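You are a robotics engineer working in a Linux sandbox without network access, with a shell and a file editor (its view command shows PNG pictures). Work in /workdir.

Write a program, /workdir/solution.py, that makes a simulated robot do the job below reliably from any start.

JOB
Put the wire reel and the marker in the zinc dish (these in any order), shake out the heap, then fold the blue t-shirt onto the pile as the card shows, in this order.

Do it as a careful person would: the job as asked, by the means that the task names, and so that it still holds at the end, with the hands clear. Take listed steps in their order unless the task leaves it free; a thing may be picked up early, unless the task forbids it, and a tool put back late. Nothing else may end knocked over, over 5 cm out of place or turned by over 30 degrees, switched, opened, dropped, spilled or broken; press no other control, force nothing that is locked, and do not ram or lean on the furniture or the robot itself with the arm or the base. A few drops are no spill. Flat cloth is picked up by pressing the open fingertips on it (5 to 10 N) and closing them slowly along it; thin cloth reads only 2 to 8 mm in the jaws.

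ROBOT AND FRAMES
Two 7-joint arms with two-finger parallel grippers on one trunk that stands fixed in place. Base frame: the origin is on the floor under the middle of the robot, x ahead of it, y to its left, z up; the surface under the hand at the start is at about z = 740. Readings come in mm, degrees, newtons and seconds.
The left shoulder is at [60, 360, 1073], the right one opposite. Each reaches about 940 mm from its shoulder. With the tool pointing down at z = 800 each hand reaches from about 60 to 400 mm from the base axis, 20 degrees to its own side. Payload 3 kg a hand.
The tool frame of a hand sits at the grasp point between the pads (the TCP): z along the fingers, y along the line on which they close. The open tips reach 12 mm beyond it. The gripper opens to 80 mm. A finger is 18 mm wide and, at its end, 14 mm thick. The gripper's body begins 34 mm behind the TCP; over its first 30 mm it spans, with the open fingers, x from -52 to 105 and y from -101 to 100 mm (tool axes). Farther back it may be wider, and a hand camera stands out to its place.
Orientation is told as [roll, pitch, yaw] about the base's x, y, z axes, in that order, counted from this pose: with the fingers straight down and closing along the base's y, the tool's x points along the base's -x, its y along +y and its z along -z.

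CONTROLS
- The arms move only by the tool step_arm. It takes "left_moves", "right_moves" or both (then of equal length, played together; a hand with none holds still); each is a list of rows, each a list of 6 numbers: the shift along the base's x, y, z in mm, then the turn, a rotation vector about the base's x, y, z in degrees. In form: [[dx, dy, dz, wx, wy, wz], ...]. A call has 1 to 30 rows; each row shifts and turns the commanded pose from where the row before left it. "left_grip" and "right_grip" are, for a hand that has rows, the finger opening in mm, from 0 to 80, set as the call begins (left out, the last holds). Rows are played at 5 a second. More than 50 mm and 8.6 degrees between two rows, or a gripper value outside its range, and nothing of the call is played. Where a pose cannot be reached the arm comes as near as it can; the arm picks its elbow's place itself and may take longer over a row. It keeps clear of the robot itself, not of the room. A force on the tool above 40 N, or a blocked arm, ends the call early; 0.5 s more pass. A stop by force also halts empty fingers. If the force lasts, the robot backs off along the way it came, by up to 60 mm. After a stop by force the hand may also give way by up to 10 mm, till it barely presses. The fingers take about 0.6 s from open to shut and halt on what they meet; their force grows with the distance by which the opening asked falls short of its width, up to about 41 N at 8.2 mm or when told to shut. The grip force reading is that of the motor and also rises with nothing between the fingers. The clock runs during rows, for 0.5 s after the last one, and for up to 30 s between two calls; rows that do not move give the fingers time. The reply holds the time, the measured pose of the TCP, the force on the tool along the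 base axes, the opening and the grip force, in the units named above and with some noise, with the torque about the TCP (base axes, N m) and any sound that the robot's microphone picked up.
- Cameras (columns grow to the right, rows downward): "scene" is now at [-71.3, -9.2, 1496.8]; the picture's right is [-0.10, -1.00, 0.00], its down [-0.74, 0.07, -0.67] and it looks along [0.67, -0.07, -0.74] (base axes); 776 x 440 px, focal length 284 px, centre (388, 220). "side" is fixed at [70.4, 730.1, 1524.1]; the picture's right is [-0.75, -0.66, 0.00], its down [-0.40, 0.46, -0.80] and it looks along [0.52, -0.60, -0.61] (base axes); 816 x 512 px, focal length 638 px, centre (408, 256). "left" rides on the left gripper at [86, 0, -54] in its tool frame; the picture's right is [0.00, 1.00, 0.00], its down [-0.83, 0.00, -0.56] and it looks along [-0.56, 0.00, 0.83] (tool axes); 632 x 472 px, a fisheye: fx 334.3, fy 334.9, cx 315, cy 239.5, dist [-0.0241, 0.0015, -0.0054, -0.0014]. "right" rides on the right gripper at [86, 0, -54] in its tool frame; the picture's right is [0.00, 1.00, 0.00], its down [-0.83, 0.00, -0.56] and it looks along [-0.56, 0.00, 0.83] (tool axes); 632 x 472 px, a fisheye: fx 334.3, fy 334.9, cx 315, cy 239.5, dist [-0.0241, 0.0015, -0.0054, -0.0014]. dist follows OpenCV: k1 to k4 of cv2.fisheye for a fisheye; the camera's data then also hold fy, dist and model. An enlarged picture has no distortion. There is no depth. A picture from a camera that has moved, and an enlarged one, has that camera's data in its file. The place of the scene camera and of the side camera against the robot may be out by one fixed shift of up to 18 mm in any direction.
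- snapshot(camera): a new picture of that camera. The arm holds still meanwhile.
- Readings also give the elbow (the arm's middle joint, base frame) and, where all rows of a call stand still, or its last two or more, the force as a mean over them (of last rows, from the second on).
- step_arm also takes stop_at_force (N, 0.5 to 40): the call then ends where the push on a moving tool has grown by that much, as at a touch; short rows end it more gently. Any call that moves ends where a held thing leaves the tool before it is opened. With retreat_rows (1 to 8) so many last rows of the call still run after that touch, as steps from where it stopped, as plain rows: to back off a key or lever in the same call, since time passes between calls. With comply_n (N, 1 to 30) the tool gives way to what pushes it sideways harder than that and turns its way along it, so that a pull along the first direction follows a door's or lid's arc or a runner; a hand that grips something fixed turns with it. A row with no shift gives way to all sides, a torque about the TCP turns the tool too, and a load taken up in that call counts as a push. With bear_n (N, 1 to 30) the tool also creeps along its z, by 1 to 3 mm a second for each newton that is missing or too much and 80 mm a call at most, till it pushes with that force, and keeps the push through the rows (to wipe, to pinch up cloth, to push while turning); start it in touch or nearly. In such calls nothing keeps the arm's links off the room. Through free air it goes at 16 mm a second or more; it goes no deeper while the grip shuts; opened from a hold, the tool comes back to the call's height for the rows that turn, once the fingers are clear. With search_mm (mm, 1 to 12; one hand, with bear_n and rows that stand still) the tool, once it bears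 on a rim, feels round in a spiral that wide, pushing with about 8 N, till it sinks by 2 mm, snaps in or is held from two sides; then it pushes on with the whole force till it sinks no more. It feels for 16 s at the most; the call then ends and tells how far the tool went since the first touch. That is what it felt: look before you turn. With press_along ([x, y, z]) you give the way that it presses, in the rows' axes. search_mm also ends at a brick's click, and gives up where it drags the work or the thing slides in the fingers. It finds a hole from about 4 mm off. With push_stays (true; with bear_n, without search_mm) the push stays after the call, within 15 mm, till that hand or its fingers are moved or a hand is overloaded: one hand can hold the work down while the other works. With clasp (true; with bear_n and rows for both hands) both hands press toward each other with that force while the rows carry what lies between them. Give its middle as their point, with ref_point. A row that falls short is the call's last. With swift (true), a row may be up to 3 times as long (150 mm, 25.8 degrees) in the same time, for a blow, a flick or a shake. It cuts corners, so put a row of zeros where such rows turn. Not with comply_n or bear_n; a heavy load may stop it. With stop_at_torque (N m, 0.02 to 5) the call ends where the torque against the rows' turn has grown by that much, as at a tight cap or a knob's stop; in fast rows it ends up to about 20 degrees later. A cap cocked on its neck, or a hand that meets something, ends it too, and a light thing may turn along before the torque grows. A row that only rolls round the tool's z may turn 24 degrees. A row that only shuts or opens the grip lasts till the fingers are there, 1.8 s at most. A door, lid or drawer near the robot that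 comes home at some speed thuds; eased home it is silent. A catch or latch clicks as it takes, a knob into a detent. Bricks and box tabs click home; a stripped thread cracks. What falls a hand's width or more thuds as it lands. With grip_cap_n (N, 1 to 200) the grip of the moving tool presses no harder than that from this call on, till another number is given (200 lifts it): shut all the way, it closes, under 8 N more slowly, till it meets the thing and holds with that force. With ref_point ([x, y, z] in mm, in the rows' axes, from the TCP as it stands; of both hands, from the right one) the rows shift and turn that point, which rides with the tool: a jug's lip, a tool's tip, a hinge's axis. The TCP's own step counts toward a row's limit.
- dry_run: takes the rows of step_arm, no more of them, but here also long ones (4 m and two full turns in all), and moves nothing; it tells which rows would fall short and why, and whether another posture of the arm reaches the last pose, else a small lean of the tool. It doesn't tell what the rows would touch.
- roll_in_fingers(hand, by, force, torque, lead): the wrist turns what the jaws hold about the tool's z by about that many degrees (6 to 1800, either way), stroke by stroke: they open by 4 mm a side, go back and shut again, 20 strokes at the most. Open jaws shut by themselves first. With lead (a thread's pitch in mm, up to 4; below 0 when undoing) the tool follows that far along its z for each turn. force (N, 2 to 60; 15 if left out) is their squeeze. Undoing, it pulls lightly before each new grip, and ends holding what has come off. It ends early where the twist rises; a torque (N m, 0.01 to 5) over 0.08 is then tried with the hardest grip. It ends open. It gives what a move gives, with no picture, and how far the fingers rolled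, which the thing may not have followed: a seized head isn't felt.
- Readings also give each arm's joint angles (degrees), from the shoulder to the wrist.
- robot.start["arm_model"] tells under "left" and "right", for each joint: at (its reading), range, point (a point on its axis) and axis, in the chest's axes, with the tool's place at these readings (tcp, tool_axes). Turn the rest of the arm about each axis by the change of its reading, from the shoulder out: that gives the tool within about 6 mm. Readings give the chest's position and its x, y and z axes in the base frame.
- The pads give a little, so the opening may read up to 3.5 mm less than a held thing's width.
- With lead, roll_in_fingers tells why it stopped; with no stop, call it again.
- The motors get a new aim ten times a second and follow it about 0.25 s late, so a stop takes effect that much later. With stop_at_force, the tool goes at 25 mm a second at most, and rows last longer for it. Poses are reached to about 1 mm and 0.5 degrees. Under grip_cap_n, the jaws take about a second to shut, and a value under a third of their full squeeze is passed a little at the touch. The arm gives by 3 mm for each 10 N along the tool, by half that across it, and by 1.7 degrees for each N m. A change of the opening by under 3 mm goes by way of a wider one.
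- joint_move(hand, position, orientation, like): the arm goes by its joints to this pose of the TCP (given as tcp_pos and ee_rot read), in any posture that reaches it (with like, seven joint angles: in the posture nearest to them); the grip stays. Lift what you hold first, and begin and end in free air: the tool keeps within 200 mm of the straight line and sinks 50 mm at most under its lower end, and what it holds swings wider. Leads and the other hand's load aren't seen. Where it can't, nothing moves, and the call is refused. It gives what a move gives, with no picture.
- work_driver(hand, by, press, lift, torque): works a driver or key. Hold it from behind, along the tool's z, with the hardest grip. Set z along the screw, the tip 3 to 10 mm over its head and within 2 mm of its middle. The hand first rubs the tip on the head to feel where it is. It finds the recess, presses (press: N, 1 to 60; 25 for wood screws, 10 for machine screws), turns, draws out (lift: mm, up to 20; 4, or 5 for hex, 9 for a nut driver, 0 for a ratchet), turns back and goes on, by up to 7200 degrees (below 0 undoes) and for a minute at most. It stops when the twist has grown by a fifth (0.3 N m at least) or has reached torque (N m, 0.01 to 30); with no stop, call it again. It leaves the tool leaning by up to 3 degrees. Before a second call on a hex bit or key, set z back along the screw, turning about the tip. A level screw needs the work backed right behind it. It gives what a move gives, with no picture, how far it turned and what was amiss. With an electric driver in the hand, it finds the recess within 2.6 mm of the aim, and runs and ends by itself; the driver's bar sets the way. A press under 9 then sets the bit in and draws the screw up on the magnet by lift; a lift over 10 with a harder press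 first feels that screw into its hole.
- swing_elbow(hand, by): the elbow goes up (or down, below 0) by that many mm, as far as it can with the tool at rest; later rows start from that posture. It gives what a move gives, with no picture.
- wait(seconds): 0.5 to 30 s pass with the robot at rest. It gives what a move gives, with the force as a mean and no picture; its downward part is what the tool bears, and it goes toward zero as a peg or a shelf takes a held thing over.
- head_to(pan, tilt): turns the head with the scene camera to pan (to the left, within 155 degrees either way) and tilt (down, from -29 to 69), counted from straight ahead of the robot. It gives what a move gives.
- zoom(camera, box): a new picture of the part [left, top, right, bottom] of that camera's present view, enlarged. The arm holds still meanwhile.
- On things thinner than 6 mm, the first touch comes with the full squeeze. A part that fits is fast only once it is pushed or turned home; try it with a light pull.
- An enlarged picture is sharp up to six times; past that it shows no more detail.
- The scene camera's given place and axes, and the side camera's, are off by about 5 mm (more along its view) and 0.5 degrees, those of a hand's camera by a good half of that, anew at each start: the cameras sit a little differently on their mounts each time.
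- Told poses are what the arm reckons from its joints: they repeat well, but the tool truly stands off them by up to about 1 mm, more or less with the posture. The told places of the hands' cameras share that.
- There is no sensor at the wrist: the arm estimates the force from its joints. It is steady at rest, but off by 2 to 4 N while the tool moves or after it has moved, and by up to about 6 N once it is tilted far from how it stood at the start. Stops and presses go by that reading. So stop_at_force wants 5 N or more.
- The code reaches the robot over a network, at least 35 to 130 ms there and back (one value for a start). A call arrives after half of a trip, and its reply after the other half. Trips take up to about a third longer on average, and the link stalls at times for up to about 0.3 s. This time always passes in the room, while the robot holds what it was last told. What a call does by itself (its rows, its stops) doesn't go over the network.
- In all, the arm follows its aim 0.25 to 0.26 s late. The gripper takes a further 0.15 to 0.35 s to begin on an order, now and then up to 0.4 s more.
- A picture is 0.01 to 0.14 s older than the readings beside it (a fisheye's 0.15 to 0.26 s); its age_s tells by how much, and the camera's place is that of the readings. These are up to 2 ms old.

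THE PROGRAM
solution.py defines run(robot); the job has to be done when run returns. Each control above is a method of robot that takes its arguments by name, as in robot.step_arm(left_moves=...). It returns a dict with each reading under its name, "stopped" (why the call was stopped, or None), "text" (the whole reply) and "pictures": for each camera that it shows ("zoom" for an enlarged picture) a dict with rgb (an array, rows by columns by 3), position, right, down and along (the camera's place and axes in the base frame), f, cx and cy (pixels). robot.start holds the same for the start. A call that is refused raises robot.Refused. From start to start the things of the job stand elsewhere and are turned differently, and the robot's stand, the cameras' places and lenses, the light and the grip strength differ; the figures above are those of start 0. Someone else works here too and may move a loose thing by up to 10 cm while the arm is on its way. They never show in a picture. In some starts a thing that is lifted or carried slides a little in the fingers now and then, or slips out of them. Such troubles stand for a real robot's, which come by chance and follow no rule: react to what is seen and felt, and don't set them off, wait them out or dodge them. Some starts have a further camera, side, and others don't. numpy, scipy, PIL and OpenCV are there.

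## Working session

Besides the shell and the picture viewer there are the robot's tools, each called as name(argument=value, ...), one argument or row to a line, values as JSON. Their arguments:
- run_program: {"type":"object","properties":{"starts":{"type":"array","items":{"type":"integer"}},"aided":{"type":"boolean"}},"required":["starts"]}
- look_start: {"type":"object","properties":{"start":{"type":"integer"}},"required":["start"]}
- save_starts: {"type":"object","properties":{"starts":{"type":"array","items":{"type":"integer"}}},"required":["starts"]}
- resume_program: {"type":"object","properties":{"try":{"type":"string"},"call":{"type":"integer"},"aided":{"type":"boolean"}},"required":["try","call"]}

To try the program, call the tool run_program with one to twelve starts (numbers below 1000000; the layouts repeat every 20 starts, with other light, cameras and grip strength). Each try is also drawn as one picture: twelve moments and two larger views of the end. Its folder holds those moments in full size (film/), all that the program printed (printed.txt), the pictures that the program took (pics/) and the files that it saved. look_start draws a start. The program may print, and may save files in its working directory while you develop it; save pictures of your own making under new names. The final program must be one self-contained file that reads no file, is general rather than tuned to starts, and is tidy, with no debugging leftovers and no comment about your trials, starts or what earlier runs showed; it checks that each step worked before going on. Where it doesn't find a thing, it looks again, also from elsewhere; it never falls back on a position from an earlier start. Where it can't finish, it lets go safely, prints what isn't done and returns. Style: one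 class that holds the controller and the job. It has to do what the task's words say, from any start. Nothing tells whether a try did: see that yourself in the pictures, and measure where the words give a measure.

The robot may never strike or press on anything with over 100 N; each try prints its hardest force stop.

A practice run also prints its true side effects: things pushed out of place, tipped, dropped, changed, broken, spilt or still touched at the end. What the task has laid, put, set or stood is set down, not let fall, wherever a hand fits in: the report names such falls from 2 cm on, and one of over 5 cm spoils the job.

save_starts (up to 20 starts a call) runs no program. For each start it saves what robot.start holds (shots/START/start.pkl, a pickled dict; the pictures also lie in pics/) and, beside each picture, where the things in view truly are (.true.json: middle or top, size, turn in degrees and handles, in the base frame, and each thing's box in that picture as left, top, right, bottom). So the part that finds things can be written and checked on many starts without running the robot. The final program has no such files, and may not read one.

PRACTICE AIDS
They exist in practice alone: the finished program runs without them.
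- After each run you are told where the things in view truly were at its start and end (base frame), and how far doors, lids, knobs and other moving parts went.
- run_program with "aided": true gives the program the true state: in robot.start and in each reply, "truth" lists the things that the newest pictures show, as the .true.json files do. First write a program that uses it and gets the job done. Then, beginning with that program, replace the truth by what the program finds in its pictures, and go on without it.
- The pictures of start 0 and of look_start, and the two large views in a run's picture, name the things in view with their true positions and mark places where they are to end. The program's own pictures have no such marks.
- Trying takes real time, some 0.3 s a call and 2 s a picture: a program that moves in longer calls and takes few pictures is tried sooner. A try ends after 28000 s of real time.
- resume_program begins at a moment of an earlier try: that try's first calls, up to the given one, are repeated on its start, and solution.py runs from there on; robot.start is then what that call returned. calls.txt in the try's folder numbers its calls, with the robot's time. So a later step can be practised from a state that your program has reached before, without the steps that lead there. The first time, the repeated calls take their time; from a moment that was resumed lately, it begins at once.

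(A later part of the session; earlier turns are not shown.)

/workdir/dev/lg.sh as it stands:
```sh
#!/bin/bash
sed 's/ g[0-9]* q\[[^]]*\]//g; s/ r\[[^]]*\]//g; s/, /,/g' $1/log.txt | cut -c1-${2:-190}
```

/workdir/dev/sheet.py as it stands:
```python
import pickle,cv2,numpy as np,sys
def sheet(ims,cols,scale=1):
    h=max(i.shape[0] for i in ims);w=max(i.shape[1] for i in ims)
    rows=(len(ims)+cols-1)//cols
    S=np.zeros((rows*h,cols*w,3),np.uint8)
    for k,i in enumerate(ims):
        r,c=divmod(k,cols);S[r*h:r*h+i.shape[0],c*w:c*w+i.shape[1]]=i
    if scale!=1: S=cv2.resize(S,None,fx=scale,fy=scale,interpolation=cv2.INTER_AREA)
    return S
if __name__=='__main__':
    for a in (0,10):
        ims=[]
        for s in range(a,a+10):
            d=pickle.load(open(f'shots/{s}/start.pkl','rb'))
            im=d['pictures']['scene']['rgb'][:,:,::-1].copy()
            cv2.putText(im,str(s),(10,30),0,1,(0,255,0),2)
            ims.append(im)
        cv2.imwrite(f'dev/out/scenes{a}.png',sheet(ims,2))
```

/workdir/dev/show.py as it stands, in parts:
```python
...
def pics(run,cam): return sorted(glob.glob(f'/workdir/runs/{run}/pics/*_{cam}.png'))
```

```bash
cd /workdir/dev/sim; cat cloth.py; cat f1.py; cat f2.py; cat vs.sh
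```

```text
import numpy as np
from jit import jit
from scipy.spatial import Delaunay
import cv2
f32=np.float32;i32=np.int32
DT=0.0008;TH=4.0;MARG=9.0;CELL=0.05
HALF=[(76,0),(95,18),(216,70),(369,188),(280,312),(245,275),(245,680)]
def pattern(h=15):
    def line(a,b):
        a,b=np.array(a,float),np.array(b,float);n=max(1,round(np.linalg.norm(b-a)/h));return [a+(b-a)*k/n for k in range(n)]
    panels=[]
    for drop in(22,):
        P=[];seam=[]
        side=[];ss=[]
        for k in range(len(HALF)-1):
            L=line(HALF[k],HALF[k+1]);side+=L;ss+=[True]+[k!=3]*(len(L)-1)
        side.append(np.array(HALF[-1],float));ss.append(True)
        hem=line(HALF[-1],(-245,680))[1:]
        n=13 if drop>50 else 9
        neck=[np.array([-76*np.cos(t),drop*np.sin(t)]) for t in np.linspace(0,np.pi,n+1)[1:-1]] if drop>50 else [np.array([u,drop*(1-(u/76)**2)]) for u in np.linspace(-76,76,n+1)[1:-1]]
        B=np.array(side+hem+[p*[-1,1] for p in side[::-1]]+neck);seam=ss+[False]*len(hem)+ss[::-1]+[False]*len(neck)
        G=np.array([(i*h*.866,(j+.5*(i&1))*h) for i in range(-30,31) for j in range(45)])+np.random.default_rng(drop).normal(0,.9,(61*45,2))
        G=np.array([g for g in G if cv2.pointPolygonTest(B.astype(f32),tuple(g),True)>h*.55])
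        Q=np.r_[B,G];T=Delaunay(Q).simplices
        T=np.array([t for t in T if cv2.pointPolygonTest(B.astype(f32),tuple(Q[t].mean(0)),True)>1])
        panels.append((Q,T,np.array(seam+[False]*len(G))))
    UV=[];idx={};TT=[];TP=[]
    for s,(Q,T,seam) in zip((1,-1),panels):
        m=[]
        for q,z in zip(Q,seam):
            k=(round(q[0],2),round(q[1],2),s)
            if k not in idx: idx[k]=len(UV);UV.append((*q,k[2],0))
            m.append(idx[k])
        T=np.array(m)[T];TT.append(T if s>0 else T[:,::-1]);TP+=[s]*len(T)
    UV=np.array(UV);T=np.concatenate(TT);TP=np.array(TP)
    return UV,T,TP
@jit
def gen(P:'V',n:'i',T:'I',nt:'i',UV:'V',TU:'V',H:'I',NX:'I',CI:'I',CB:'V',CN:'V',cap:'i',OH:'I',ON:'I',OS:'V',NH:'I',NN:'I',NS:'V',E:'V',mem:'f',cmax:'f'):
    for i in range(32768):
        H[i]=-1
    for i in range(n):
        q=P[i]*CELL+100.0
        k=((int(X(q))&31)<<10)|((int(Y(q))&31)<<5)|(int(Z(q))&31)
        NX[i]=H[k]
        H[k]=i
        NH[i]=-1
    m=0
    for t in range(nt):
        ia=T[t*3]
        ib=T[t*3+1]
        ic=T[t*3+2]
        a=P[ia]
        e1=P[ib]-a
        e2=P[ic]-a
        nn=cross(e1,e2)
        l=dot(nn,nn)
        if l<300.0:
            continue
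        g1=cross(e2,nn)/l
        g2=cross(nn,e1)/l
        nn=nn*rsqrt(l)
        ex=abs(nn)*MARG+2.0
        lo=(min(min(e1,e2),0.0)+a-ex)*CELL+100.0
        hi=(max(max(e1,e2),0.0)+a+ex)*CELL+101.0
        tu=TU[t]
        z0=int(Z(lo))
        z1=int(Z(hi))
        for x in range(int(X(lo)),int(X(hi))):
            for y in range(int(Y(lo)),int(Y(hi))):
                k=((x&31)<<10)|((y&31)<<5)
                for z in range(z0,z1):
                    j=H[k|(z&31)]
                    while j>=0:
                        i=j
                        j=NX[j]
                        p=P[i]-a
                        b1=dot(p,g1)
                        b2=dot(p,g2)
                        b0=1.0-b1-b2
                        d=dot(p,nn)
                        if min(min(b0,b1),min(b2,MARG-abs(d)-0.14))<-0.14:
                            continue
                        u=UV[i]-tu
                        r=X(u)*X(u)+Y(u)*Y(u)
                        if abs(Z(u))<1.5:
                            if r<700.0:
                                continue
                        s=1.0
                        if d<0.0:
                            s=-1.0
                        lim=cmax
                        if abs(Z(u))>1.5 and r<900.0:
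                            s=-1.0
                            lim=0.6
                        elif abs(d)<mem:
                            o=OH[i]
                            best=700.0
                            while o>=0:
                                w=OS[o]-tu
                                r=X(w)*X(w)+Y(w)*Y(w)+Z(w)*Z(w)*1000.0
                                if r<best:
                                    best=r
                                    s=W(w)
                                o=ON[o]
                        if m<cap:
                            NS[m]=tu+E[3]*s
                            NN[m]=NH[i]
                            NH[i]=m
                            CI[m*4]=i
                            CI[m*4+1]=ia
                            CI[m*4+2]=ib
                            CI[m*4+3]=ic
                            CB[m]=E[0]*b0+E[1]*b1+E[2]*b2+E[3]*lim
                            CN[m]=nn*s
                            m+=1
    return m
@jit
def boxes(P:'V',n:'i',B:'V',nb:'i',BI:'I'):
    m=0
    for b in range(nb):
        c=B[b*6]
        ax=B[b*6+1]
        ay=B[b*6+2]
        az=B[b*6+3]
        h=B[b*6+4]
        hx=X(h)+16.0
        hy=Y(h)+16.0
        hz=Z(h)+16.0
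        for i in range(n):
            p=P[i]-c
            if abs(dot(p,az))<hz and abs(dot(p,ax))<hx and abs(dot(p,ay))<hy:
                BI[m*2]=i
                BI[m*2+1]=b*6
                m+=1
    return m
@jit
def step(P:'V',O:'V',Wt:'F',n:'i',EI:'I',EL:'F',ne:'i',HI:'I',HK:'V',nh:'i',CI:'I',CB:'V',CN:'V',nc:'i',B:'V',nb:'i',BI:'I',nbi:'i',N:'V',E:'V',steps:'i',damp:'f',drag:'f',mu:'f',bend:'f',comp:'f'):
    g=E[2]*(9810.0*DT*DT)
    for it in range(steps):
        for b in range(nb):
            B[b*6]=B[b*6]+B[b*6+5]
        for i in range(n):
            p=P[i]
            v=p-O[i]
            O[i]=p
            if Wt[i]>0.0:
                q=N[i]
                d=dot(q,v)
                v=v*damp-g-q*(d*abs(d)*drag)
            P[i]=p+v
        if (it&1)==0:
            for k in range(nh):
                i=HI[k*4]
                j=HI[k*4+1]
                ib=HI[k*4+2]
                ic=HI[k*4+3]
                h=HK[k]
                v=(P[i]*X(h)+P[j]*Y(h)+P[ib]*Z(h)+P[ic]*W(h))*bend
                P[i]-=v*X(h)*Wt[i]
                P[j]-=v*Y(h)*Wt[j]
                P[ib]-=v*Z(h)*Wt[ib]
                P[ic]-=v*W(h)*Wt[ic]
        for k in range(ne):
            i=EI[k*2]
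            j=EI[k*2+1]
            p=P[i]
            q=P[j]
            v=p-q
            wi=Wt[i]
            wj=Wt[j]
            d=1.0-EL[k]*rsqrt(dot(v,v)+0.01)
            v=v*(max(d,d*comp)*rcp(wi+wj+0.0001))
            P[i]=p-v*wi
            P[j]=q+v*wj
        for k in range(nc):
            i=CI[k*4]
            j=CI[k*4+1]
            ib=CI[k*4+2]
            ic=CI[k*4+3]
            h=CB[k]
            b0=X(h)
            b1=Y(h)
            b2=Z(h)
            q=CN[k]
            p=P[i]-P[j]*b0-P[ib]*b1-P[ic]*b2
            d=TH-dot(p,q)
            if d>0.0:
                v=p-(O[i]-O[j]*b0-O[ib]*b1-O[ic]*b2)
                vn=dot(v,q)
                d=min(min(d,W(h)),max(0.02-vn,0.0))
                v=v-q*vn
                v=q*d-v*min(1.0,mu*d*rsqrt(dot(v,v)+1e-12))
                wi=Wt[i]
                wj=Wt[j]*b0
                wb=Wt[ib]*b1
                wc=Wt[ic]*b2
                v=v*rcp(max(wi+wj*b0+wb*b1+wc*b2,0.5))
                P[i]+=v*wi
                P[j]-=v*wj
                P[ib]-=v*wb
                P[ic]-=v*wc
        for k in range(nbi):
            i=BI[k*2]
            b=BI[k*2+1]
            p=P[i]-B[b]
            h=B[b+4]
            b0=dot(p,B[b+1])
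            b1=dot(p,B[b+2])
            b2=dot(p,B[b+3])
            wi=abs(b0)-X(h)
            wj=abs(b1)-Y(h)
            d=abs(b2)-Z(h)
            if max(max(wi,wj),d)<0.0 and Wt[i]>0.0:
                if d>wi and d>wj:
                    q=B[b+3]*(b2/(abs(b2)+1e-9))
                elif wi>wj:
                    q=B[b+1]*(b0/(abs(b0)+1e-9))
                    d=wi
                else:
                    q=B[b+2]*(b1/(abs(b1)+1e-9))
                    d=wj
                v=P[i]-O[i]-B[b+5]
                vn=dot(v,q)
                d=min(-d,max(0.05-vn,0.0))
                v=v-q*vn
                P[i]+=q*d-v*min(1.0,W(h)*d*rsqrt(dot(v,v)+1e-12))
    vn=0.0
    for i in range(n):
        v=P[i]-O[i]
        vn=max(vn,dot(v,v))
    return int(sqrt(vn)*1000.0)
@jit
def normals(P:'V',N:'V',n:'i',T:'I',TU:'V',nt:'i'):
    for i in range(n):
        N[i]=0.0
    for t in range(nt):
        a=T[t*3]
        b=T[t*3+1]
        c=T[t*3+2]
        q=cross(P[b]-P[a],P[c]-P[a])*Z(TU[t])
        N[a]+=q
        N[b]+=q
        N[c]+=q
    for i in range(n):
        N[i]=N[i]*rsqrt(dot(N[i],N[i])+1e-6)
class Cloth:
    def __init__(s,c=13,mu=.5,h=15):
        UV,T,TP=pattern(h);s.UV=UV.astype(f32);s.T=np.ascontiguousarray(T,i32);s.TP=TP;s.n=n=len(UV)
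        s.TU=s.UV[T].mean(1);s.TU[:,2]=TP
        ed={}
        for t,p in zip(T,TP):
            for k in range(3): ed.setdefault((*sorted((t[k],t[(k+1)%3])),p),[]).append(t[(k+2)%3])
        E=np.array(sorted({k[:2] for k in ed}));rng=np.random.default_rng(0)
        s.EI=np.ascontiguousarray(E[rng.permutation(len(E))],i32);Q=UV[:,:2]
        s.EL=np.linalg.norm(Q[s.EI[:,0]]-Q[s.EI[:,1]],axis=1).astype(f32)
        H=np.array([(k[0],k[1],*o) for k,o in ed.items() if len(o)==2]);H=H[rng.permutation(len(H))]
        cr=lambda a,b:abs(a[:,0]*b[:,1]-a[:,1]*b[:,0]);cot=lambda a,b:(a*b).sum(1)/cr(a,b)
        x0,x1,x2,x3=Q[H.T];c01=cot(x1-x0,x2-x0);c02=cot(x1-x0,x3-x0);c03=cot(x0-x1,x2-x1);c04=cot(x0-x1,x3-x1)
        K=np.stack([c03+c04,c01+c02,-c01-c03,-c02-c04],1)*np.sqrt(1/((cr(x1-x0,x2-x0)+cr(x1-x0,x3-x0))/2))[:,None]
        s.HI=np.ascontiguousarray(H,i32);s.HK=K.astype(f32);s.bend=c**3*9810/(.866*h*h)*DT*DT*2
        s.P=np.zeros((n,4),f32);s.P[:,:2]=Q;s.P[:,2]=UV[:,2]*TH/2;s.O=s.P.copy();s.W=np.ones(n,f32);s.N=s.P*0
        s.cap=cap=120000;s.H=np.zeros(32768,i32);s.NX=np.zeros(n,i32);s.CI=np.zeros(cap*4,i32);s.CB=np.zeros((cap,4),f32);s.CN=s.CB.copy()
        s.mem=[(np.full(n,-1,i32),np.zeros(cap,i32),np.zeros((cap,4),f32)) for _ in range(2)];s.E=np.eye(4,dtype=f32)
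        s.BI=np.zeros(n*2*24,i32);s.mu=mu;s.damp=1-.8*DT;s.drag=.004;s.comp=.05;s.speed=0;s.run=99;s.age=0;s.nc=0;s.keep=4.;s.cmax=.6
    def advance(s,steps,B,pins=None,target=None):
        """B: boxes (nb*6,4); pins move to target in these steps"""
        s.W[:]=1
        if pins is not None and len(pins):
            s.W[pins]=0;s.O[pins,:3]=s.P[pins,:3]-(target-s.P[pins,:3])/steps
        normals(s.P,s.N,s.n,s.T,s.TU,len(s.T));nb=len(B)//6
        while steps>0:
            k=min(steps,max(2,min(12,int(3.5/(s.speed+1e-3))//2*2)))
            if s.run>1.5 or s.age>60:
                s.mem=s.mem[::-1];s.run=s.age=0
                s.nc=gen(s.P,s.n,s.T,len(s.T),s.UV,s.TU,s.H,s.NX,s.CI,s.CB,s.CN,s.cap,*s.mem[0],*s.mem[1],s.E,s.keep,s.cmax)
            nbi=boxes(s.P,s.n,B,nb,s.BI)
            s.speed=step(s.P,s.O,s.W,s.n,s.EI,s.EL,len(s.EL),s.HI,s.HK,len(s.HI),s.CI,s.CB,s.CN,s.nc,B,nb,s.BI,nbi,s.N,s.E,k,s.damp,s.drag,s.mu,s.bend,s.comp)/1000
            s.run+=s.speed*k;s.age+=k;steps-=k
def box(c,h,R=np.eye(3),mu=.5,v=(0,0,0)):
    b=np.zeros((6,4),f32);b[0,:3]=c;b[1:4,:3]=R.T;b[4,:3]=h;b[4,3]=mu;b[5,:3]=v;return b
@jit
def raster(S:'V',A:'V',T:'I',nt:'i',D:'F',O:'V',w:'i',h:'i'):
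    for t in range(nt):
        a=S[T[t*3]]
        b=S[T[t*3+1]]
        c=S[T[t*3+2]]
        lo=min(min(a,b),c)
        hi=max(max(a,b),c)
        if Z(lo)<=0.0 or X(hi)<0.0 or Y(hi)<0.0:
            continue
        b=b-a
        c=c-a
        d=X(b)*Y(c)-Y(b)*X(c)
        if abs(d)<1e-6:
            continue
        d=1.0/d
        aa=A[T[t*3]]
        ab=A[T[t*3+1]]-aa
        ac=A[T[t*3+2]]-aa
        x0=max(0,int(X(lo)))
        x1=min(w,int(X(hi))+1)
        for y in range(max(0,int(Y(lo))),min(h,int(Y(hi))+1)):
            py=y-Y(a)
            for x in range(x0,x1):
                px=x-X(a)
                u=(px*Y(c)-py*X(c))*d
                v=(py*X(b)-px*Y(b))*d
                if min(min(u,v),1.0-u-v)>-0.001:
                    z=Z(a+b*u+c*v)
                    k=y*w+x
                    if z>D[k]:
                        D[k]=z
                        O[k]=aa+ab*u+ac*v
    return 0
from world import *
import time,copy
from sheet import sheet
os.makedirs('/tmp/w',exist_ok=True);os.chdir('/tmp/w')
from lib import X,ori,frame,A
SH={'left':A(60,360),'right':A(60,-360)}
def pose(h,p,close,tilt=None):
    """closing direction (deg), leaning away from the shoulder as reach asks"""
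    d=np.array(p[:2])-SH[h];r=np.linalg.norm(d);t=np.interp(r,[250,400,740,880],[-25,0,0,40]) if tilt is None else tilt
    yaw=(close-90+90)%180-90
    return rv(np.radians(t)*np.array([d[1],-d[0],0])/r)@ori(yaw)
class Y(X):
    def log(s,*a): pass
    def pinch(s,pts,close,w=36):
        R={h:pose(h,pts[h],close[h]) for h in pts}
        s.fast('over',**{h:[([*pts[h][:2],880],R[h]),([*pts[h][:2],s.r.floor(h,np.array([*pts[h][:2],800.]),R[h]@np.diag([-1,1,-1]))+12],None)] for h in pts},grip=w,step=110)
        s.call('bear',**{h+'_moves':[[0]*6]*5 for h in pts},bear_n=7)
        s.call('shut',**{h+'_moves':[[0]*6] for h in pts},**{h+'_grip':0 for h in pts},bear_n=7)
    def arc(s,to,close,height,z=775,n=10,w=40):
        a={h:s.pos(h) for h in to};W={h:[] for h in to}
        for t in np.linspace(0,np.pi,n+1)[1:]:
            for h in to:
                f=(1-np.cos(t))/2;p=a[h]+(np.r_[to[h][:2],z]-a[h])*f+[0,0,height[h]*np.sin(t)];W[h].append((p,pose(h,p,close[h])))
        s.go('arc',**W);s.grip(list(to),w);s.go('up',**{h:(s.pos(h)+[0,0,100],None) for h in to})
def fold(r,x,yc):
    ims=[]
    for sg,far,near in((1,'left','right'),(-1,'right','left')):
        u=sg*np.sign(r.at(200,600)[1]-yc);S=r.at(u*345,195);H=r.at(u*235,665);m=lambda p:A(p[0],2*(yc+sg*140)-p[1]+sg*8)
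        x.fast(**{far:([600,SH[far][1]*.8,1000],ori()),near:([400,SH[near][1]*.3,950],ori())})
        x.pinch({far:S,near:H},{far:90,near:90});x.arc({far:m(S),near:m(H)},{far:90,near:90},{far:130,near:65});ims.append(r.view())
    top=r.at(76,0)[0];hx=r.at(0,680)[0];pts={'left':A(hx+15,yc+80),'right':A(hx+15,yc-80)};cl={'left':0,'right':0}
    x.pinch(pts,cl);x.arc({h:A(2*(top-372)-p[0]-10,p[1]) for h,p in pts.items()},cl,{h:190 for h in pts},z=785,n=14);ims.append(r.view())
    return ims
if __name__=='__main__':
    c=float(sys.argv[1]);r=Robot(3,flat=(585,-10,0,-1),c=c);r.c.keep=4;r.c.cmax=.3
    for o in r.obj.values(): o['p']=r.dish+[0,0,10]
    x=Y(r);t=time.time();ims=fold(r,x,-10);print(time.time()-t,r.t,r.notes)
    pickle.dump(r,open(f'/tmp/w/packet{c:.0f}.pkl','wb'));cv2.imwrite(f'/workdir/dev/out/a{c:.0f}.png',sheet(ims,3))
from f1 import *
c=sys.argv[1];rows=[]
for var in sys.argv[2:]:
    r=pickle.load(open(f'/tmp/w/packet{c}.pkl','rb'));r.start=r.reply();x=Y(r);ims=[];P=r.c.P;yc=-10
    V=lambda side=False:ims.append(r.view(at=(r.c.P[:,:3].mean(0)+[0,-60,0]),half=300,n=260,side=side))
    x.fast(left=([450,400,1100],ori()));V();px,py=r.pile[:2]
    if var[0]=='F':
        cl=0 if var[1]=='x' else 90;x0=P[:,0].min();x.pinch({'right':A(x0+20,yc)},{'right':cl},50)
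        R=x.rot('right')
        x.go(right=[([x0+80,yc,860],None),([x0+150,yc,1000],None),([x0+170,yc,1200],None)]);V(1)
        # turn half round so that the hem half faces the robot
        x.go(right=[([px+186,py+100,1220],None),([px+200,py,1220],None)],hold=3);V(1)
        x.go(right=[([px+200,py,1140],None),([px+60,py,1030],None),([px-90,py,890],None)]);V(1)
        x.go(right=[([px-166,py,815],None)]);V()
    x.grip('right',50);x.go(right=(x.pos('right')+[0,0,120],None),hold=4);V();V(1)
    print(var,r.score(),r.notes);rows+=ims
cv2.imwrite(f'/workdir/dev/out/a{c}.png',sheet(rows,7))
python3 -c "
import cv2,sys,numpy as np;a=np.vstack([cv2.imread('/workdir/dev/out/a%s.png'%k) for k in sys.argv[2:]]);f=float(sys.argv[1]);cv2.imwrite('/workdir/dev/out/a.png',cv2.resize(a,None,fx=f,fy=f,interpolation=cv2.INTER_AREA))" "$@"
```

```bash
cd /workdir/dev; cat expA.py; cat sheet.py; cat show.py; ls /workdir/runs/007_start5 /workdir/runs/007_start5/pics | head -100; cat /workdir/shots/3/pics/000_scene.true.json | head -c 3000
```

```text
import glob
S={'left':1,'right':-1};OT={'left':'right','right':'left'}
def inward(h,phi=0,back=0):
    s=S[h];c,n=np.cos(np.radians(phi)),np.sin(np.radians(phi))
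    return ori(0,back)@frame([0,-s*c,-n],[0,s*n,-c])
def tidy(x):
    m=x.truth('marker');r=x.truth('wire reel');d=A(*x.truth('odds dish')['top'])
    p=A(*r['centre'])
    x.fast('over reel',left=([420,450,1150],inward('left',30)),right=(p+[0,0,260],ori()))
    x.go('down',right=(p+[0,0,4],None))
    x.grip('right',0)
    x.go('carry',right=[(p+[0,0,260],None),(d+[25,0,260],ori(0,-10)),(d+[25,0,21],None)])
    x.grip('right',62)
    p=A(*m['centre'])
    x.go('over marker',right=[(d+[25,0,150],None),(p+[0,0,150],ori(m['yaw'])),(p+[0,0,6],None)])
    x.grip('right',0)
    x.go('carry',right=[(p+[0,0,150],None),(d+[-32,0,150],ori(90)),(d+[-32,0,17],None)])
    x.grip('right',30)
    x.go('up',right=[(d+[-32,0,200],None)])
def corners(x,fake):
    x.snap('scene')
    if DRY: return np.array(fake,float)
    return np.array(x.shirt()['own_corners'],float)
def airgrab(x,G,c):
    s=S[G]
    x.snap(G)
    g=c+[0,0,25]
    g[2]=max(g[2],865)
    x.fast('approach',**{G:[(g+[0,s*150,0],inward(G)),(g+[0,-s*5,0],None)]},grip=80,step=100)
    x.snap(G)
    x.grip(G,0)
    x.snap(G)
def swap(x,G,top):
    H=OT[G];s=S[G];L=np.linalg.norm(x.pos(G)-x.pos(H))
    x.fast('level',**{G:([480,s*.35*L,1400],inward(G)),H:([480,-s*.35*L,1300],inward(H))},step=110)
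    x.fast('let go',**{H:[(None,None),(None,None),([480,-s*400,1300],None),([480,-s*330,1000],None)],G:[(None,None),(None,None),([480,s*.3*L,1500],None),([480,0,top],None)]},grip={H:80},step=110,hold=3)
def stretch(x,L,z):
    x.fast('spread',left=([480,L/2-30,z],inward('left',20)),right=([480,-L/2+30,z],inward('right',20)),step=110)
    x.go('taut',left=([480,L/2+10,z],None),right=([480,-L/2-10,z],None),step=10,stop_at_force=6)
    x.snap('scene');x.snap('side');x.shirt()
    return (x.pos('left')[1]-x.pos('right')[1])/2-5
def lay(x,w,hang,away):
    def at(px,z,phi,back): return {h:([px,S[h]*w,z],inward(h,phi,back)) for h in S}
    if away: pts=[at(280,760+hang,30,0),at(290,700+hang,40,0),at(560,740+hang*.45,70,-10),at(760,810,90,-20),at(830,775,90,-25)]
    else: pts=[at(760,770+hang,20,-30),at(780,700+hang,30,-30),at(560,740+hang*.5,70,0),at(380,820,90,15),at(290,785,90,25)]
    x.fast('to start',**{h:pts[0][h] for h in S},step=110)
    x.go('lay',**{h:[p[h] for p in pts[1:]] for h in S},step=60,turn=20,swift=True)
    x.fast('let go',**{h:[(None,None),(None,None),(x.pos(h)+[0,0,90],None),([420,S[h]*400,1150],ori())] for h in S},grip=50,step=110)
    x.head(0,50);x.snap('scene');x.snap('left');x.snap('right');x.snap('side');x.shirt()
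def pinch(x,pts,yaws,w=50):
    R={h:ori(yaws[h],np.interp(pts[h][0],[280,400,720,850],[25,0,0,-25])) for h in pts}
    x.fast('over',**{h:[([*pts[h][:2],860],R[h]),([*pts[h][:2],768],None)] for h in pts},grip=w,step=110)
    x.call('bear',**{h+'_moves':[[0]*6]*5 for h in pts},bear_n=7)
    x.call('shut',**{h+'_moves':[[0]*6] for h in pts},**{h+'_grip':0 for h in pts},bear_n=7)
    for h in pts: x.snap(h)
def run(robot):
    x=X(robot);v=VAR[tuple(robot.start['left_tcp_pos'])];P('variant',v)
    if v=='pile':
        def pl():
            x.snap('scene');x.snap('right');T=[t for t in x.o['truth'] if 'folded' in t['name']];P(T);return T
        x.fast('a',right=([420,-400,1150],ori()),left=([420,400,1150],ori()));x.head(0,50)
        c=A(*max(pl(),key=lambda t:t['centre'][2])['centre'])
        x.go('over',right=[([c[0],c[1],900],ori()),([c[0],c[1],810],None)],grip=60)
        x.go('touch',right=([c[0],c[1],770],None),step=5,stop_at_force=6)
        x.call('drag',right_moves=[[0,10,0,0,0,0]]*8,bear_n=10)
        x.go('up',right=([c[0],c[1],1050],None),grip=0)
        c=A(*max(pl(),key=lambda t:t['centre'][2])['centre'])
        x.go('side',right=[([c[0],c[1]+190,900],ori()),([c[0],c[1]+190,760],None)])
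        x.go('push',right=([c[0],c[1]+120,760],None),step=5,stop_at_force=15)
        x.go('up',right=[([c[0],c[1]+200,760],None),([c[0],c[1]+100,1050],None)]);pl()
        return
    p=A(*x.shirt()['centre'])
    if not DRY: tidy(x)
    x.fast('over heap',left=([480,330,1000],inward('left')),right=[(p+[0,0,260],inward('right',90)),(p+[0,0,260 if DRY else 70],None)],grip=80)
    x.grip('right',0)
    x.fast('lift',right=[(p+[0,0,400],None),([480,0,1450],inward('right'))],hold=3)
    x.head(0,25)
    c=corners(x,[[480,0,1050]]*4);b=2+int(np.argmin(c[2:,2]))
    airgrab(x,'left',c[b]);swap(x,'left',1660)
    c=corners(x,[[480,0,860]]*4)
    a=int(np.argmin(c[:2,2]))
    P('b',b,'a',a)
    kind,away=v
    if kind=='AC':
        airgrab(x,'right',c[a]);swap(x,'right',1660)
        c=corners(x,[[480,0,1170]]*4)
        airgrab(x,'left',c[1-a]);L,hang=450,720
    else:
        k,L,hang={'BA':(a,790,470),'BD':(5-b,740,520),'BC':(1-a,580,620)}[kind]
        airgrab(x,'right',c[k])
    if not DRY: L=np.linalg.norm(x.pos('left')-x.pos('right'))
    w=stretch(x,L,1500 if hang>600 else 1350)
    lay(x,w,hang,away)
    if kind!='AC':
        c=corners(x,[[500,200,740],[500,-200,740]])[:2]
        c=c[np.argsort(-c[:,1])]
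        m=A(500,0,740) if DRY else A(*x.shirt()['centre'])
        pts={h:q+(m-q)/np.linalg.norm(m-q)*22 for h,q in zip(S,c)}
        if all(250<q[0]<860 and S[h]*q[1]>-200 for h,q in pts.items()) and np.linalg.norm(c[0]-c[1])>240:
            pinch(x,pts,{'left':-45,'right':45})
            x.fast('lift',**{h:[(x.pos(h)+[0,0,150],None),([480,S[h]*200,1500],inward(h,20))] for h in S},step=110)
            x.head(0,25)
            w=stretch(x,450,1500)
            lay(x,w,720,away)
import pickle,cv2,numpy as np,sys
def sheet(ims,cols,scale=1):
    h=max(i.shape[0] for i in ims);w=max(i.shape[1] for i in ims)
    rows=(len(ims)+cols-1)//cols
    S=np.zeros((rows*h,cols*w,3),np.uint8)
    for k,i in enumerate(ims):
        r,c=divmod(k,cols);S[r*h:r*h+i.shape[0],c*w:c*w+i.shape[1]]=i
    if scale!=1: S=cv2.resize(S,None,fx=scale,fy=scale,interpolation=cv2.INTER_AREA)
    return S
if __name__=='__main__':
    for a in (0,10):
        ims=[]
        for s in range(a,a+10):
            d=pickle.load(open(f'shots/{s}/start.pkl','rb'))
            im=d['pictures']['scene']['rgb'][:,:,::-1].copy()
            cv2.putText(im,str(s),(10,30),0,1,(0,255,0),2)
            ims.append(im)
        cv2.imwrite(f'dev/out/scenes{a}.png',sheet(ims,2))
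import sys,glob
from cam import *
from sheet import sheet
def pics(run,cam): return sorted(glob.glob(f'/workdir/runs/{run}/pics/*_{cam}.png'))
/workdir/runs/007_start5:
calls.txt
film
film.png
log.txt
pics
printed.txt
solution.py

/workdir/runs/007_start5/pics:
000_left.json
000_left.png
000_right.json
000_right.png
000_scene.json
000_scene.png
000_side.json
000_side.png
021_scene.json
021_scene.png
022_left.json
022_left.png
024_left.json
024_left.png
026_left.json
026_left.png
030_scene.json
030_scene.png
031_right.json
031_right.png
033_right.json
033_right.png
036_right.json
036_right.png
040_scene.json
040_scene.png
041_side.json
041_side.png
047_scene.json
047_scene.png
048_left.json
048_left.png
049_right.json
049_right.png
050_side.json
050_side.png
051_scene.json
051_scene.png
056_left.json
056_left.png
057_right.json
057_right.png
063_scene.json
063_scene.png
064_side.json
064_side.png
071_scene.json
071_scene.png
072_left.json
072_left.png
073_right.json
073_right.png
074_side.json
074_side.png
{"time_s": 0.0, "things": [{"name": "wire reel", "centre": [459.0, 185.0, 754.0], "size": [48.0, 48.0, 28.0], "yaw": 94.0, "tilt": 0, "foot_top_z": [740.0, 768.0], "box": [328, 260, 345, 278]}, {"name": "odds dish", "top": [763.0, -525.0, 744.0], "size": [164.0, 134.0], "yaw": -90.0}, {"name": "marker", "centre": [465.0, -300.0, 749.0], "size": [111.0, 18.0, 18.0], "yaw": 72.0, "tilt": 0, "foot_top_z": [740.0, 758.0], "box": [478, 265, 517, 281]}, {"name": "blue t-shirt", "centre": [541.0, -36.0, 784.0], "corners": [[396.0, 29.0, 747.0], [469.0, -145.0, 750.0], [616.0, -100.0, 801.0], [611.0, 53.0, 743.0]], "top_z": 884.0, "own_corners": [[533.0, 57.0, 743.0], [559.0, -47.0, 742.0], [415.0, 44.0, 752.0], [600.0, 32.0, 741.0]], "lies_open": 0.12, "neck": [509.0, -146.0,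 744.0], "box": [379, 210, 445, 291]}, {"name": "red towel", "centre": [677.0, 470.0, 760.0], "corners": [[583.0, 419.0, 755.0], [717.0, 396.0, 752.0], [771.0, 553.0, 755.0], [640.0, 545.0, 748.0]], "top_z": 797.0, "own_corners": [[638.0, 465.0, 741.0], [599.0, 400.0, 762.0], [626.0, 427.0, 772.0], [707.0, 593.0, 741.0]], "lies_open": 0.25, "box": [238, 196, 292, 239]}, {"name": "bent rod", "centre": [624.0, 632.0, 762.0], "size": [54.0, 117.0, 6.0], "yaw": -88.0, "tilt": 0, "foot_top_z": [759.0, 765.0], "box": [199, 212, 226, 238]}, {"name": "clamp strap", "centre": [503.0, 639.0, 756.0], "size": [64.0, 20.0, 14.0], "yaw": 2.0, "tilt": 0, "foot_top_z": [749.0, 763.0], "box": [188, 244, 204, 263]}, {"name": "wing nut", "centre": [426.0, 639.0, 759.0], "size": [39.0, 17.0, 21.0], "yaw": -50.0, "tilt": 0, "foot_top_z": [749.0, 770.0], "box": [175, 268, 190, 277]}, {"name": "bent rod", "centre": [624.0, 714.0, 762.0], "size": [54.0, 117.0, 6.0], "yaw": -92.0, "tilt": 0, "foot_top_z": [759.0, 765.0], "box": [174, 212, 204, 237]}, {"name": "clamp strap", "centre": [503.0, 714.0, 756.0], "size": [64.0, 20.0, 14.0], "yaw": -3.0, "tilt": 0, "foot_top_z": [749.0, 763.0], "box": [163, 243, 183, 262]}, {"name": "rod board", "centre": [551.0, 714.0, 749.0], "size": [240.0, 320.0, 19.0], "yaw": -90.0, "tilt": 0, "foot_top_z": [740.0, 759.0], "box": [115, 209, 237, 287]}, {"name": "wing nut", "centre": [426.0, 714.0, 759.0], "size": [39.0, 17.0, 21.0], "yaw": -70.0, "tilt": 0, "foot_top_z": [749.0, 770.0], "box": [150, 268, 165, 277]}]}
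```

View /workdir/start0/pics/000_scene.png

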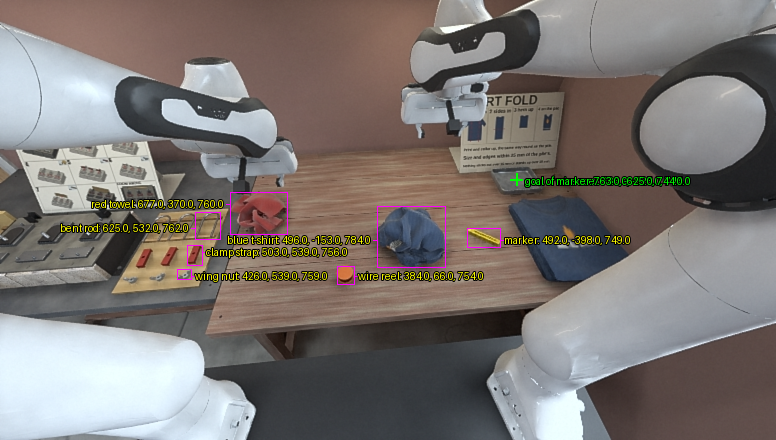

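```bash
cd /workdir/dev; python3 -c "
from show import *
ims=[]
for r in [1,2,3,5,6,7,10,11]:
    ps=pics(f'007_start{r}','scene')
    sel=ps[2:6]
    row=[cv2.imread(p)[:,130:650] for p in sel]
    while len(row)<4: row.append(row[0]*0)
    for i,p in zip(row,sel): cv2.putText(i,f'{r}:'+p[-13:-10],(5,25),0,.8,(0,255,0),2)
    ims+=row
cv2.imwrite('out/a.png',sheet(ims,8,.45))
"; ./lg.sh /workdir/runs/007_start5 | head -90
```

```text
variant ('BD',True)
    shirt [[533,57,743],[559,-47,742],[415,44,752],[600,32,741],[509,-146,744]] top 884.0 open 0.12
[2.5 +2.5|2] over reel(5) l:[421,448,1151] F[-1,0,2] w79.9 r:[431,153,1014] F[0,-1,0] w79.9
[4.3 +1.8|4] down(6) r:[431,154,759] F[-1,-1,0] w79.9
[6.2 +1.9|6] grip 0(1) r:[431,153,758] F[-1,0,0] w41.4
[12.9 +6.7|18] carry(30) r:[788,-525,765] F[-4,0,5] w41.4
[14.1 +1.2|21] grip 62(1) r:[788,-526,765] F[-1,1,0] w61.4
[18.3 +4.2|25] over marker(18) r:[397,-279,755] F[-2,0,0] w61.4
[19.9 +1.6|28] grip 0(1) r:[397,-279,755] F[-1,-1,0] w17.0
[24.1 +4.2|34] carry(17) r:[731,-526,761] F[-1,0,-2] w17.0
[25.2 +1.1|36] grip 30(1) r:[731,-525,761] F[-1,0,-1] w30.3
[26.9 +1.7|38] up(5) r:[730,-525,944] F[0,-1,0] w30.3
[29.4 +2.5|59] over heap(6) l:[479,330,1000] F[0,-1,2] w79.9 r:[541,-36,854] F[-1,0,-1] w79.5
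[32.2 +2.8|118] grip 0(1) r:[541,-36,854] F[-1,-1,-2] w5.2
[34.9 +2.7|208] lift(10) r:[481,0,1450] F[-1,1,0] w4.8
[36.2 +1.3|244] head 0 25
    shirt [[422,124,1254],[375,45,1181],[462,-8,1005],[542,79,1109],[505,11,1101]] top 1486.0 open 0.08
[38.1 +1.9|297] approach(4) l:[461,-13,1030] F[0,-1,3] w79.9
[40.5 +2.4|360] grip 0(1) l:[461,-13,1030] F[0,-2,3] w2.2
[42.8 +2.3|465] level(4) l:[481,147,1401] F[0,-2,1] w2.2 r:[479,-146,1300] F[-1,1,1] w4.8
[47.2 +4.4|598] let go(11) l:[480,0,1659] F[1,-2,1] w2.2 r:[480,-330,1000] F[-1,0,1] w79.9
    shirt [[463,-57,910],[387,-7,1144],[481,-15,1635],[581,-21,1041],[490,72,1387]] top 1682.0 open 0.08
b 2 a 0
[49.7 +2.5|652] approach(5) r:[582,-17,1067] F[0,1,0] w79.9
[56.2 +6.5|774] grip 0(1) r:[582,-16,1067] F[0,1,1] w3.0
[58.6 +2.4|892] spread(4) l:[480,271,1350] F[0,0,3] w2.2 r:[480,-270,1349] F[0,1,1] w3.0
[61.5 +2.9|950] taut(5) l:[480,310,1350] F[-1,-2,3] w2.2 r:[479,-310,1351] F[0,1,0] w3.0
    shirt [[466,-317,909],[477,147,842],[481,302,1321],[491,-295,1317],[495,17,1226]] top 1381.0 open 0.11
[62.7 +1.2|977] to start(2) l:[282,304,1279] F[2,-1,1] w2.2 r:[281,-306,1279] F[-1,1,-1] w3.0
[66.8 +4.1|1068] lay(15) l:[828,307,775] F[-1,1,-1] w2.2 r:[828,-305,776] F[-1,0,0] w3.0
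[69.9 +3.1|1106] let go(8) l:[420,399,1152] F[0,0,1] w50.0 r:[420,-401,1152] F[-1,0,-2] w50.0
[71.3 +1.4|1107] head 0 50
    shirt [[372,-327,742],[304,159,747],[832,332,747],[815,-335,741],[695,17,742]] top 777.0 open 0.75
    shirt [[372,-327,742],[304,159,747],[832,332,747],[815,-335,741],[695,17,742]] top 777.0 open 0.75
    shirt [[372,-327,742],[304,159,747],[832,332,747],[815,-335,741],[695,17,742]] top 777.0 open 0.75
[73.8 +2.5|1122] over(5) l:[324,149,768] F[1,0,0] w50.0 r:[387,-311,768] F[-1,0,0] w50.0
[75.4 +1.6|1140] bear(5) l:[322,151,758] F[1,0,1] w50.0 r:[387,-312,756] F[0,0,0] w50.0
[81.0 +5.6|1240] shut(1) l:[321,151,756] F[1,1,10] w3.0 r:[388,-312,755] F[-4,4,13] w2.6
[84.6 +3.6|1287] lift(8) l:[478,200,1499] F[0,-1,2] w3.0 r:[479,-200,1498] F[0,1,0] w2.2
[86.0 +1.4|1296] head 0 25
[87.5 +1.5|1308] spread(1) l:[481,196,1499] F[0,-2,1] w3.0 r:[480,-195,1500] F[-2,0,2] w2.2
[89.8 +2.3|1327] taut(5) l:[481,234,1500] F[1,-2,3] w3.0 r:[480,-235,1500] F[0,2,0] w2.2
    shirt [[481,-225,1477],[480,220,1499],[453,207,948],[447,-227,975],[494,-20,863]] top 1516.0 open 0.1
[91.5 +1.7|1344] to start(2) l:[280,230,1480] F[-1,-1,2] w3.0 r:[279,-230,1480] F[0,1,1] w2.2
[96.8 +5.3|1398] lay(18) l:[831,229,776] F[-1,2,2] w3.0 r:[830,-230,776] F[-1,1,0] w2.2
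[100.5 +3.7|1424] let go(8) l:[420,401,1150] F[0,0,2] w49.6 r:[421,-400,1150] F[-2,1,0] w49.6
[101.9 +1.4|1426] head 0 50
    shirt [[831,-238,745],[849,222,757],[321,211,751],[334,-198,767],[361,-9,742]] top 798.0 open 0.72
```

View /workdir/dev/out/a.png

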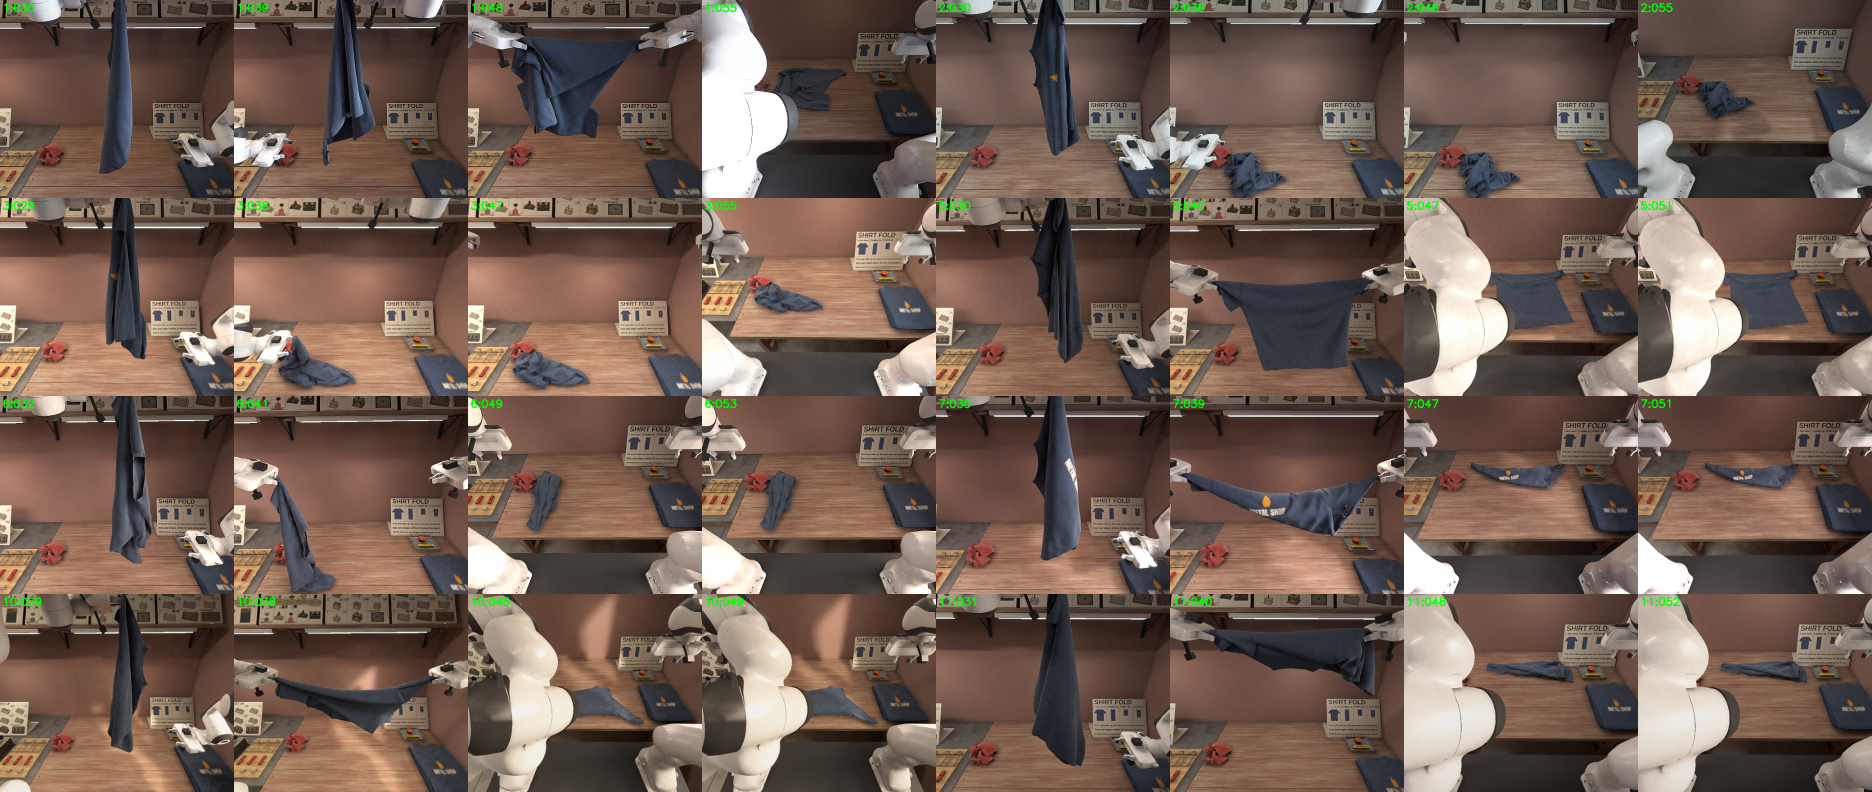

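```bash
cd /workdir/dev; python3 -c "
from show import *
R='/workdir/runs/007_start5/pics/'
ims=[cv2.imread(R+n+'.png') for n in ['048_left','049_right','056_left','072_left','073_right','063_scene']]
ims[-1]=ims[-1][:,70:702]
cv2.imwrite('out/a.png',sheet(ims,3,.9))
"; grep -h taut -A0 ../runs/007_start*/log.txt | sed 's/ g[0-9]* q\[[^]]*\]//g; s/ r\[[^]]*\]//g' | cut -c1-150; grep -h "stopped" ../runs/007_start*/log.txt | cut -c1-200 | head
```

```text
[67.4 +2.9|1043] taut(5) l:[480,212,1500] F[2,1,2] w3.8 r:[480,-211,1500] F[-1,2,1] w2.6
--
[52.0 +2.3|737] taut(5) l:[481,380,1350] F[-1,-2,-2] w1.9 r:[480,-380,1350] F[-1,0,-4] w2.2
--
[79.2 +2.3|1283] taut(4) l:[480,234,1500] F[-1,-4,-2] w3.7 r:[479,-235,1500] F[-2,1,-4] w2.6
--
[59.0 +2.2|871] taut(5) l:[480,262,1500] F[-2,-4,3] w2.5 r:[481,-262,1501] F[-1,-1,-1] w8.1
--
[54.4 +2.9|722] taut(5) l:[480,272,1501] F[-1,-2,-4] w2.3 r:[480,-272,1500] F[5,2,-2] w0.0
--
[65.8 +2.2|642] taut(5) l:[480,422,1501] F[3,0,1] w0.0 r:[481,-422,1501] F[0,3,-1] w0.0
--
[55.8 +2.3|710] taut(5) l:[480,374,1350] F[0,0,-2] w2.4 r:[480,-374,1350] F[0,1,-2] w1.9
--
[80.5 +2.2|1149] taut(5) l:[480,234,1499] F[-1,-1,-1] w4.3 r:[480,-235,1500] F[0,2,-2] w2.4
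--
[64.9 +3.0|816] taut(5) l:[480,417,1500] F[-1,0,0] w0.0 r:[480,-420,1500] F[2,-1,-2] w0.0
--
[64.1 +2.9|1032] taut(5) l:[480,430,1500] F[-3,2,1] w0.0 r:[480,-432,1500] F[0,0,0] w0.0
--
[61.5 +2.9|950] taut(5) l:[480,310,1350] F[-1,-2,3] w2.2 r:[479,-310,1351] F[0,1,0] w3.0
--
[89.8 +2.3|1327] taut(5) l:[481,234,1500] F[1,-2,3] w3.0 r:[480,-235,1500] F[0,2,0] w2.2
--
[61.3 +2.3|713] taut(4) l:[480,315,1349] F[1,2,-1] w1.9 r:[480,-315,1350] F[-5,5,2] w0.0
--
[54.2 +2.2|731] taut(5) l:[480,368,1350] F[2,0,-2] w2.4 r:[481,-368,1350] F[-3,6,0] w1.8
      ['stops so far: 1, the hardest at 40 N', 'stopped in row 8 (right hand): the force on the tool passed its limit at 40 N (the readings are from after the stop); the commanded pose is now the meas
      ['stops so far: 2, the hardest at 40 N', 'stopped in row 3 (right hand): the force on the tool passed its limit at 40 N (the readings are from after the stop); the commanded pose is now the meas
```

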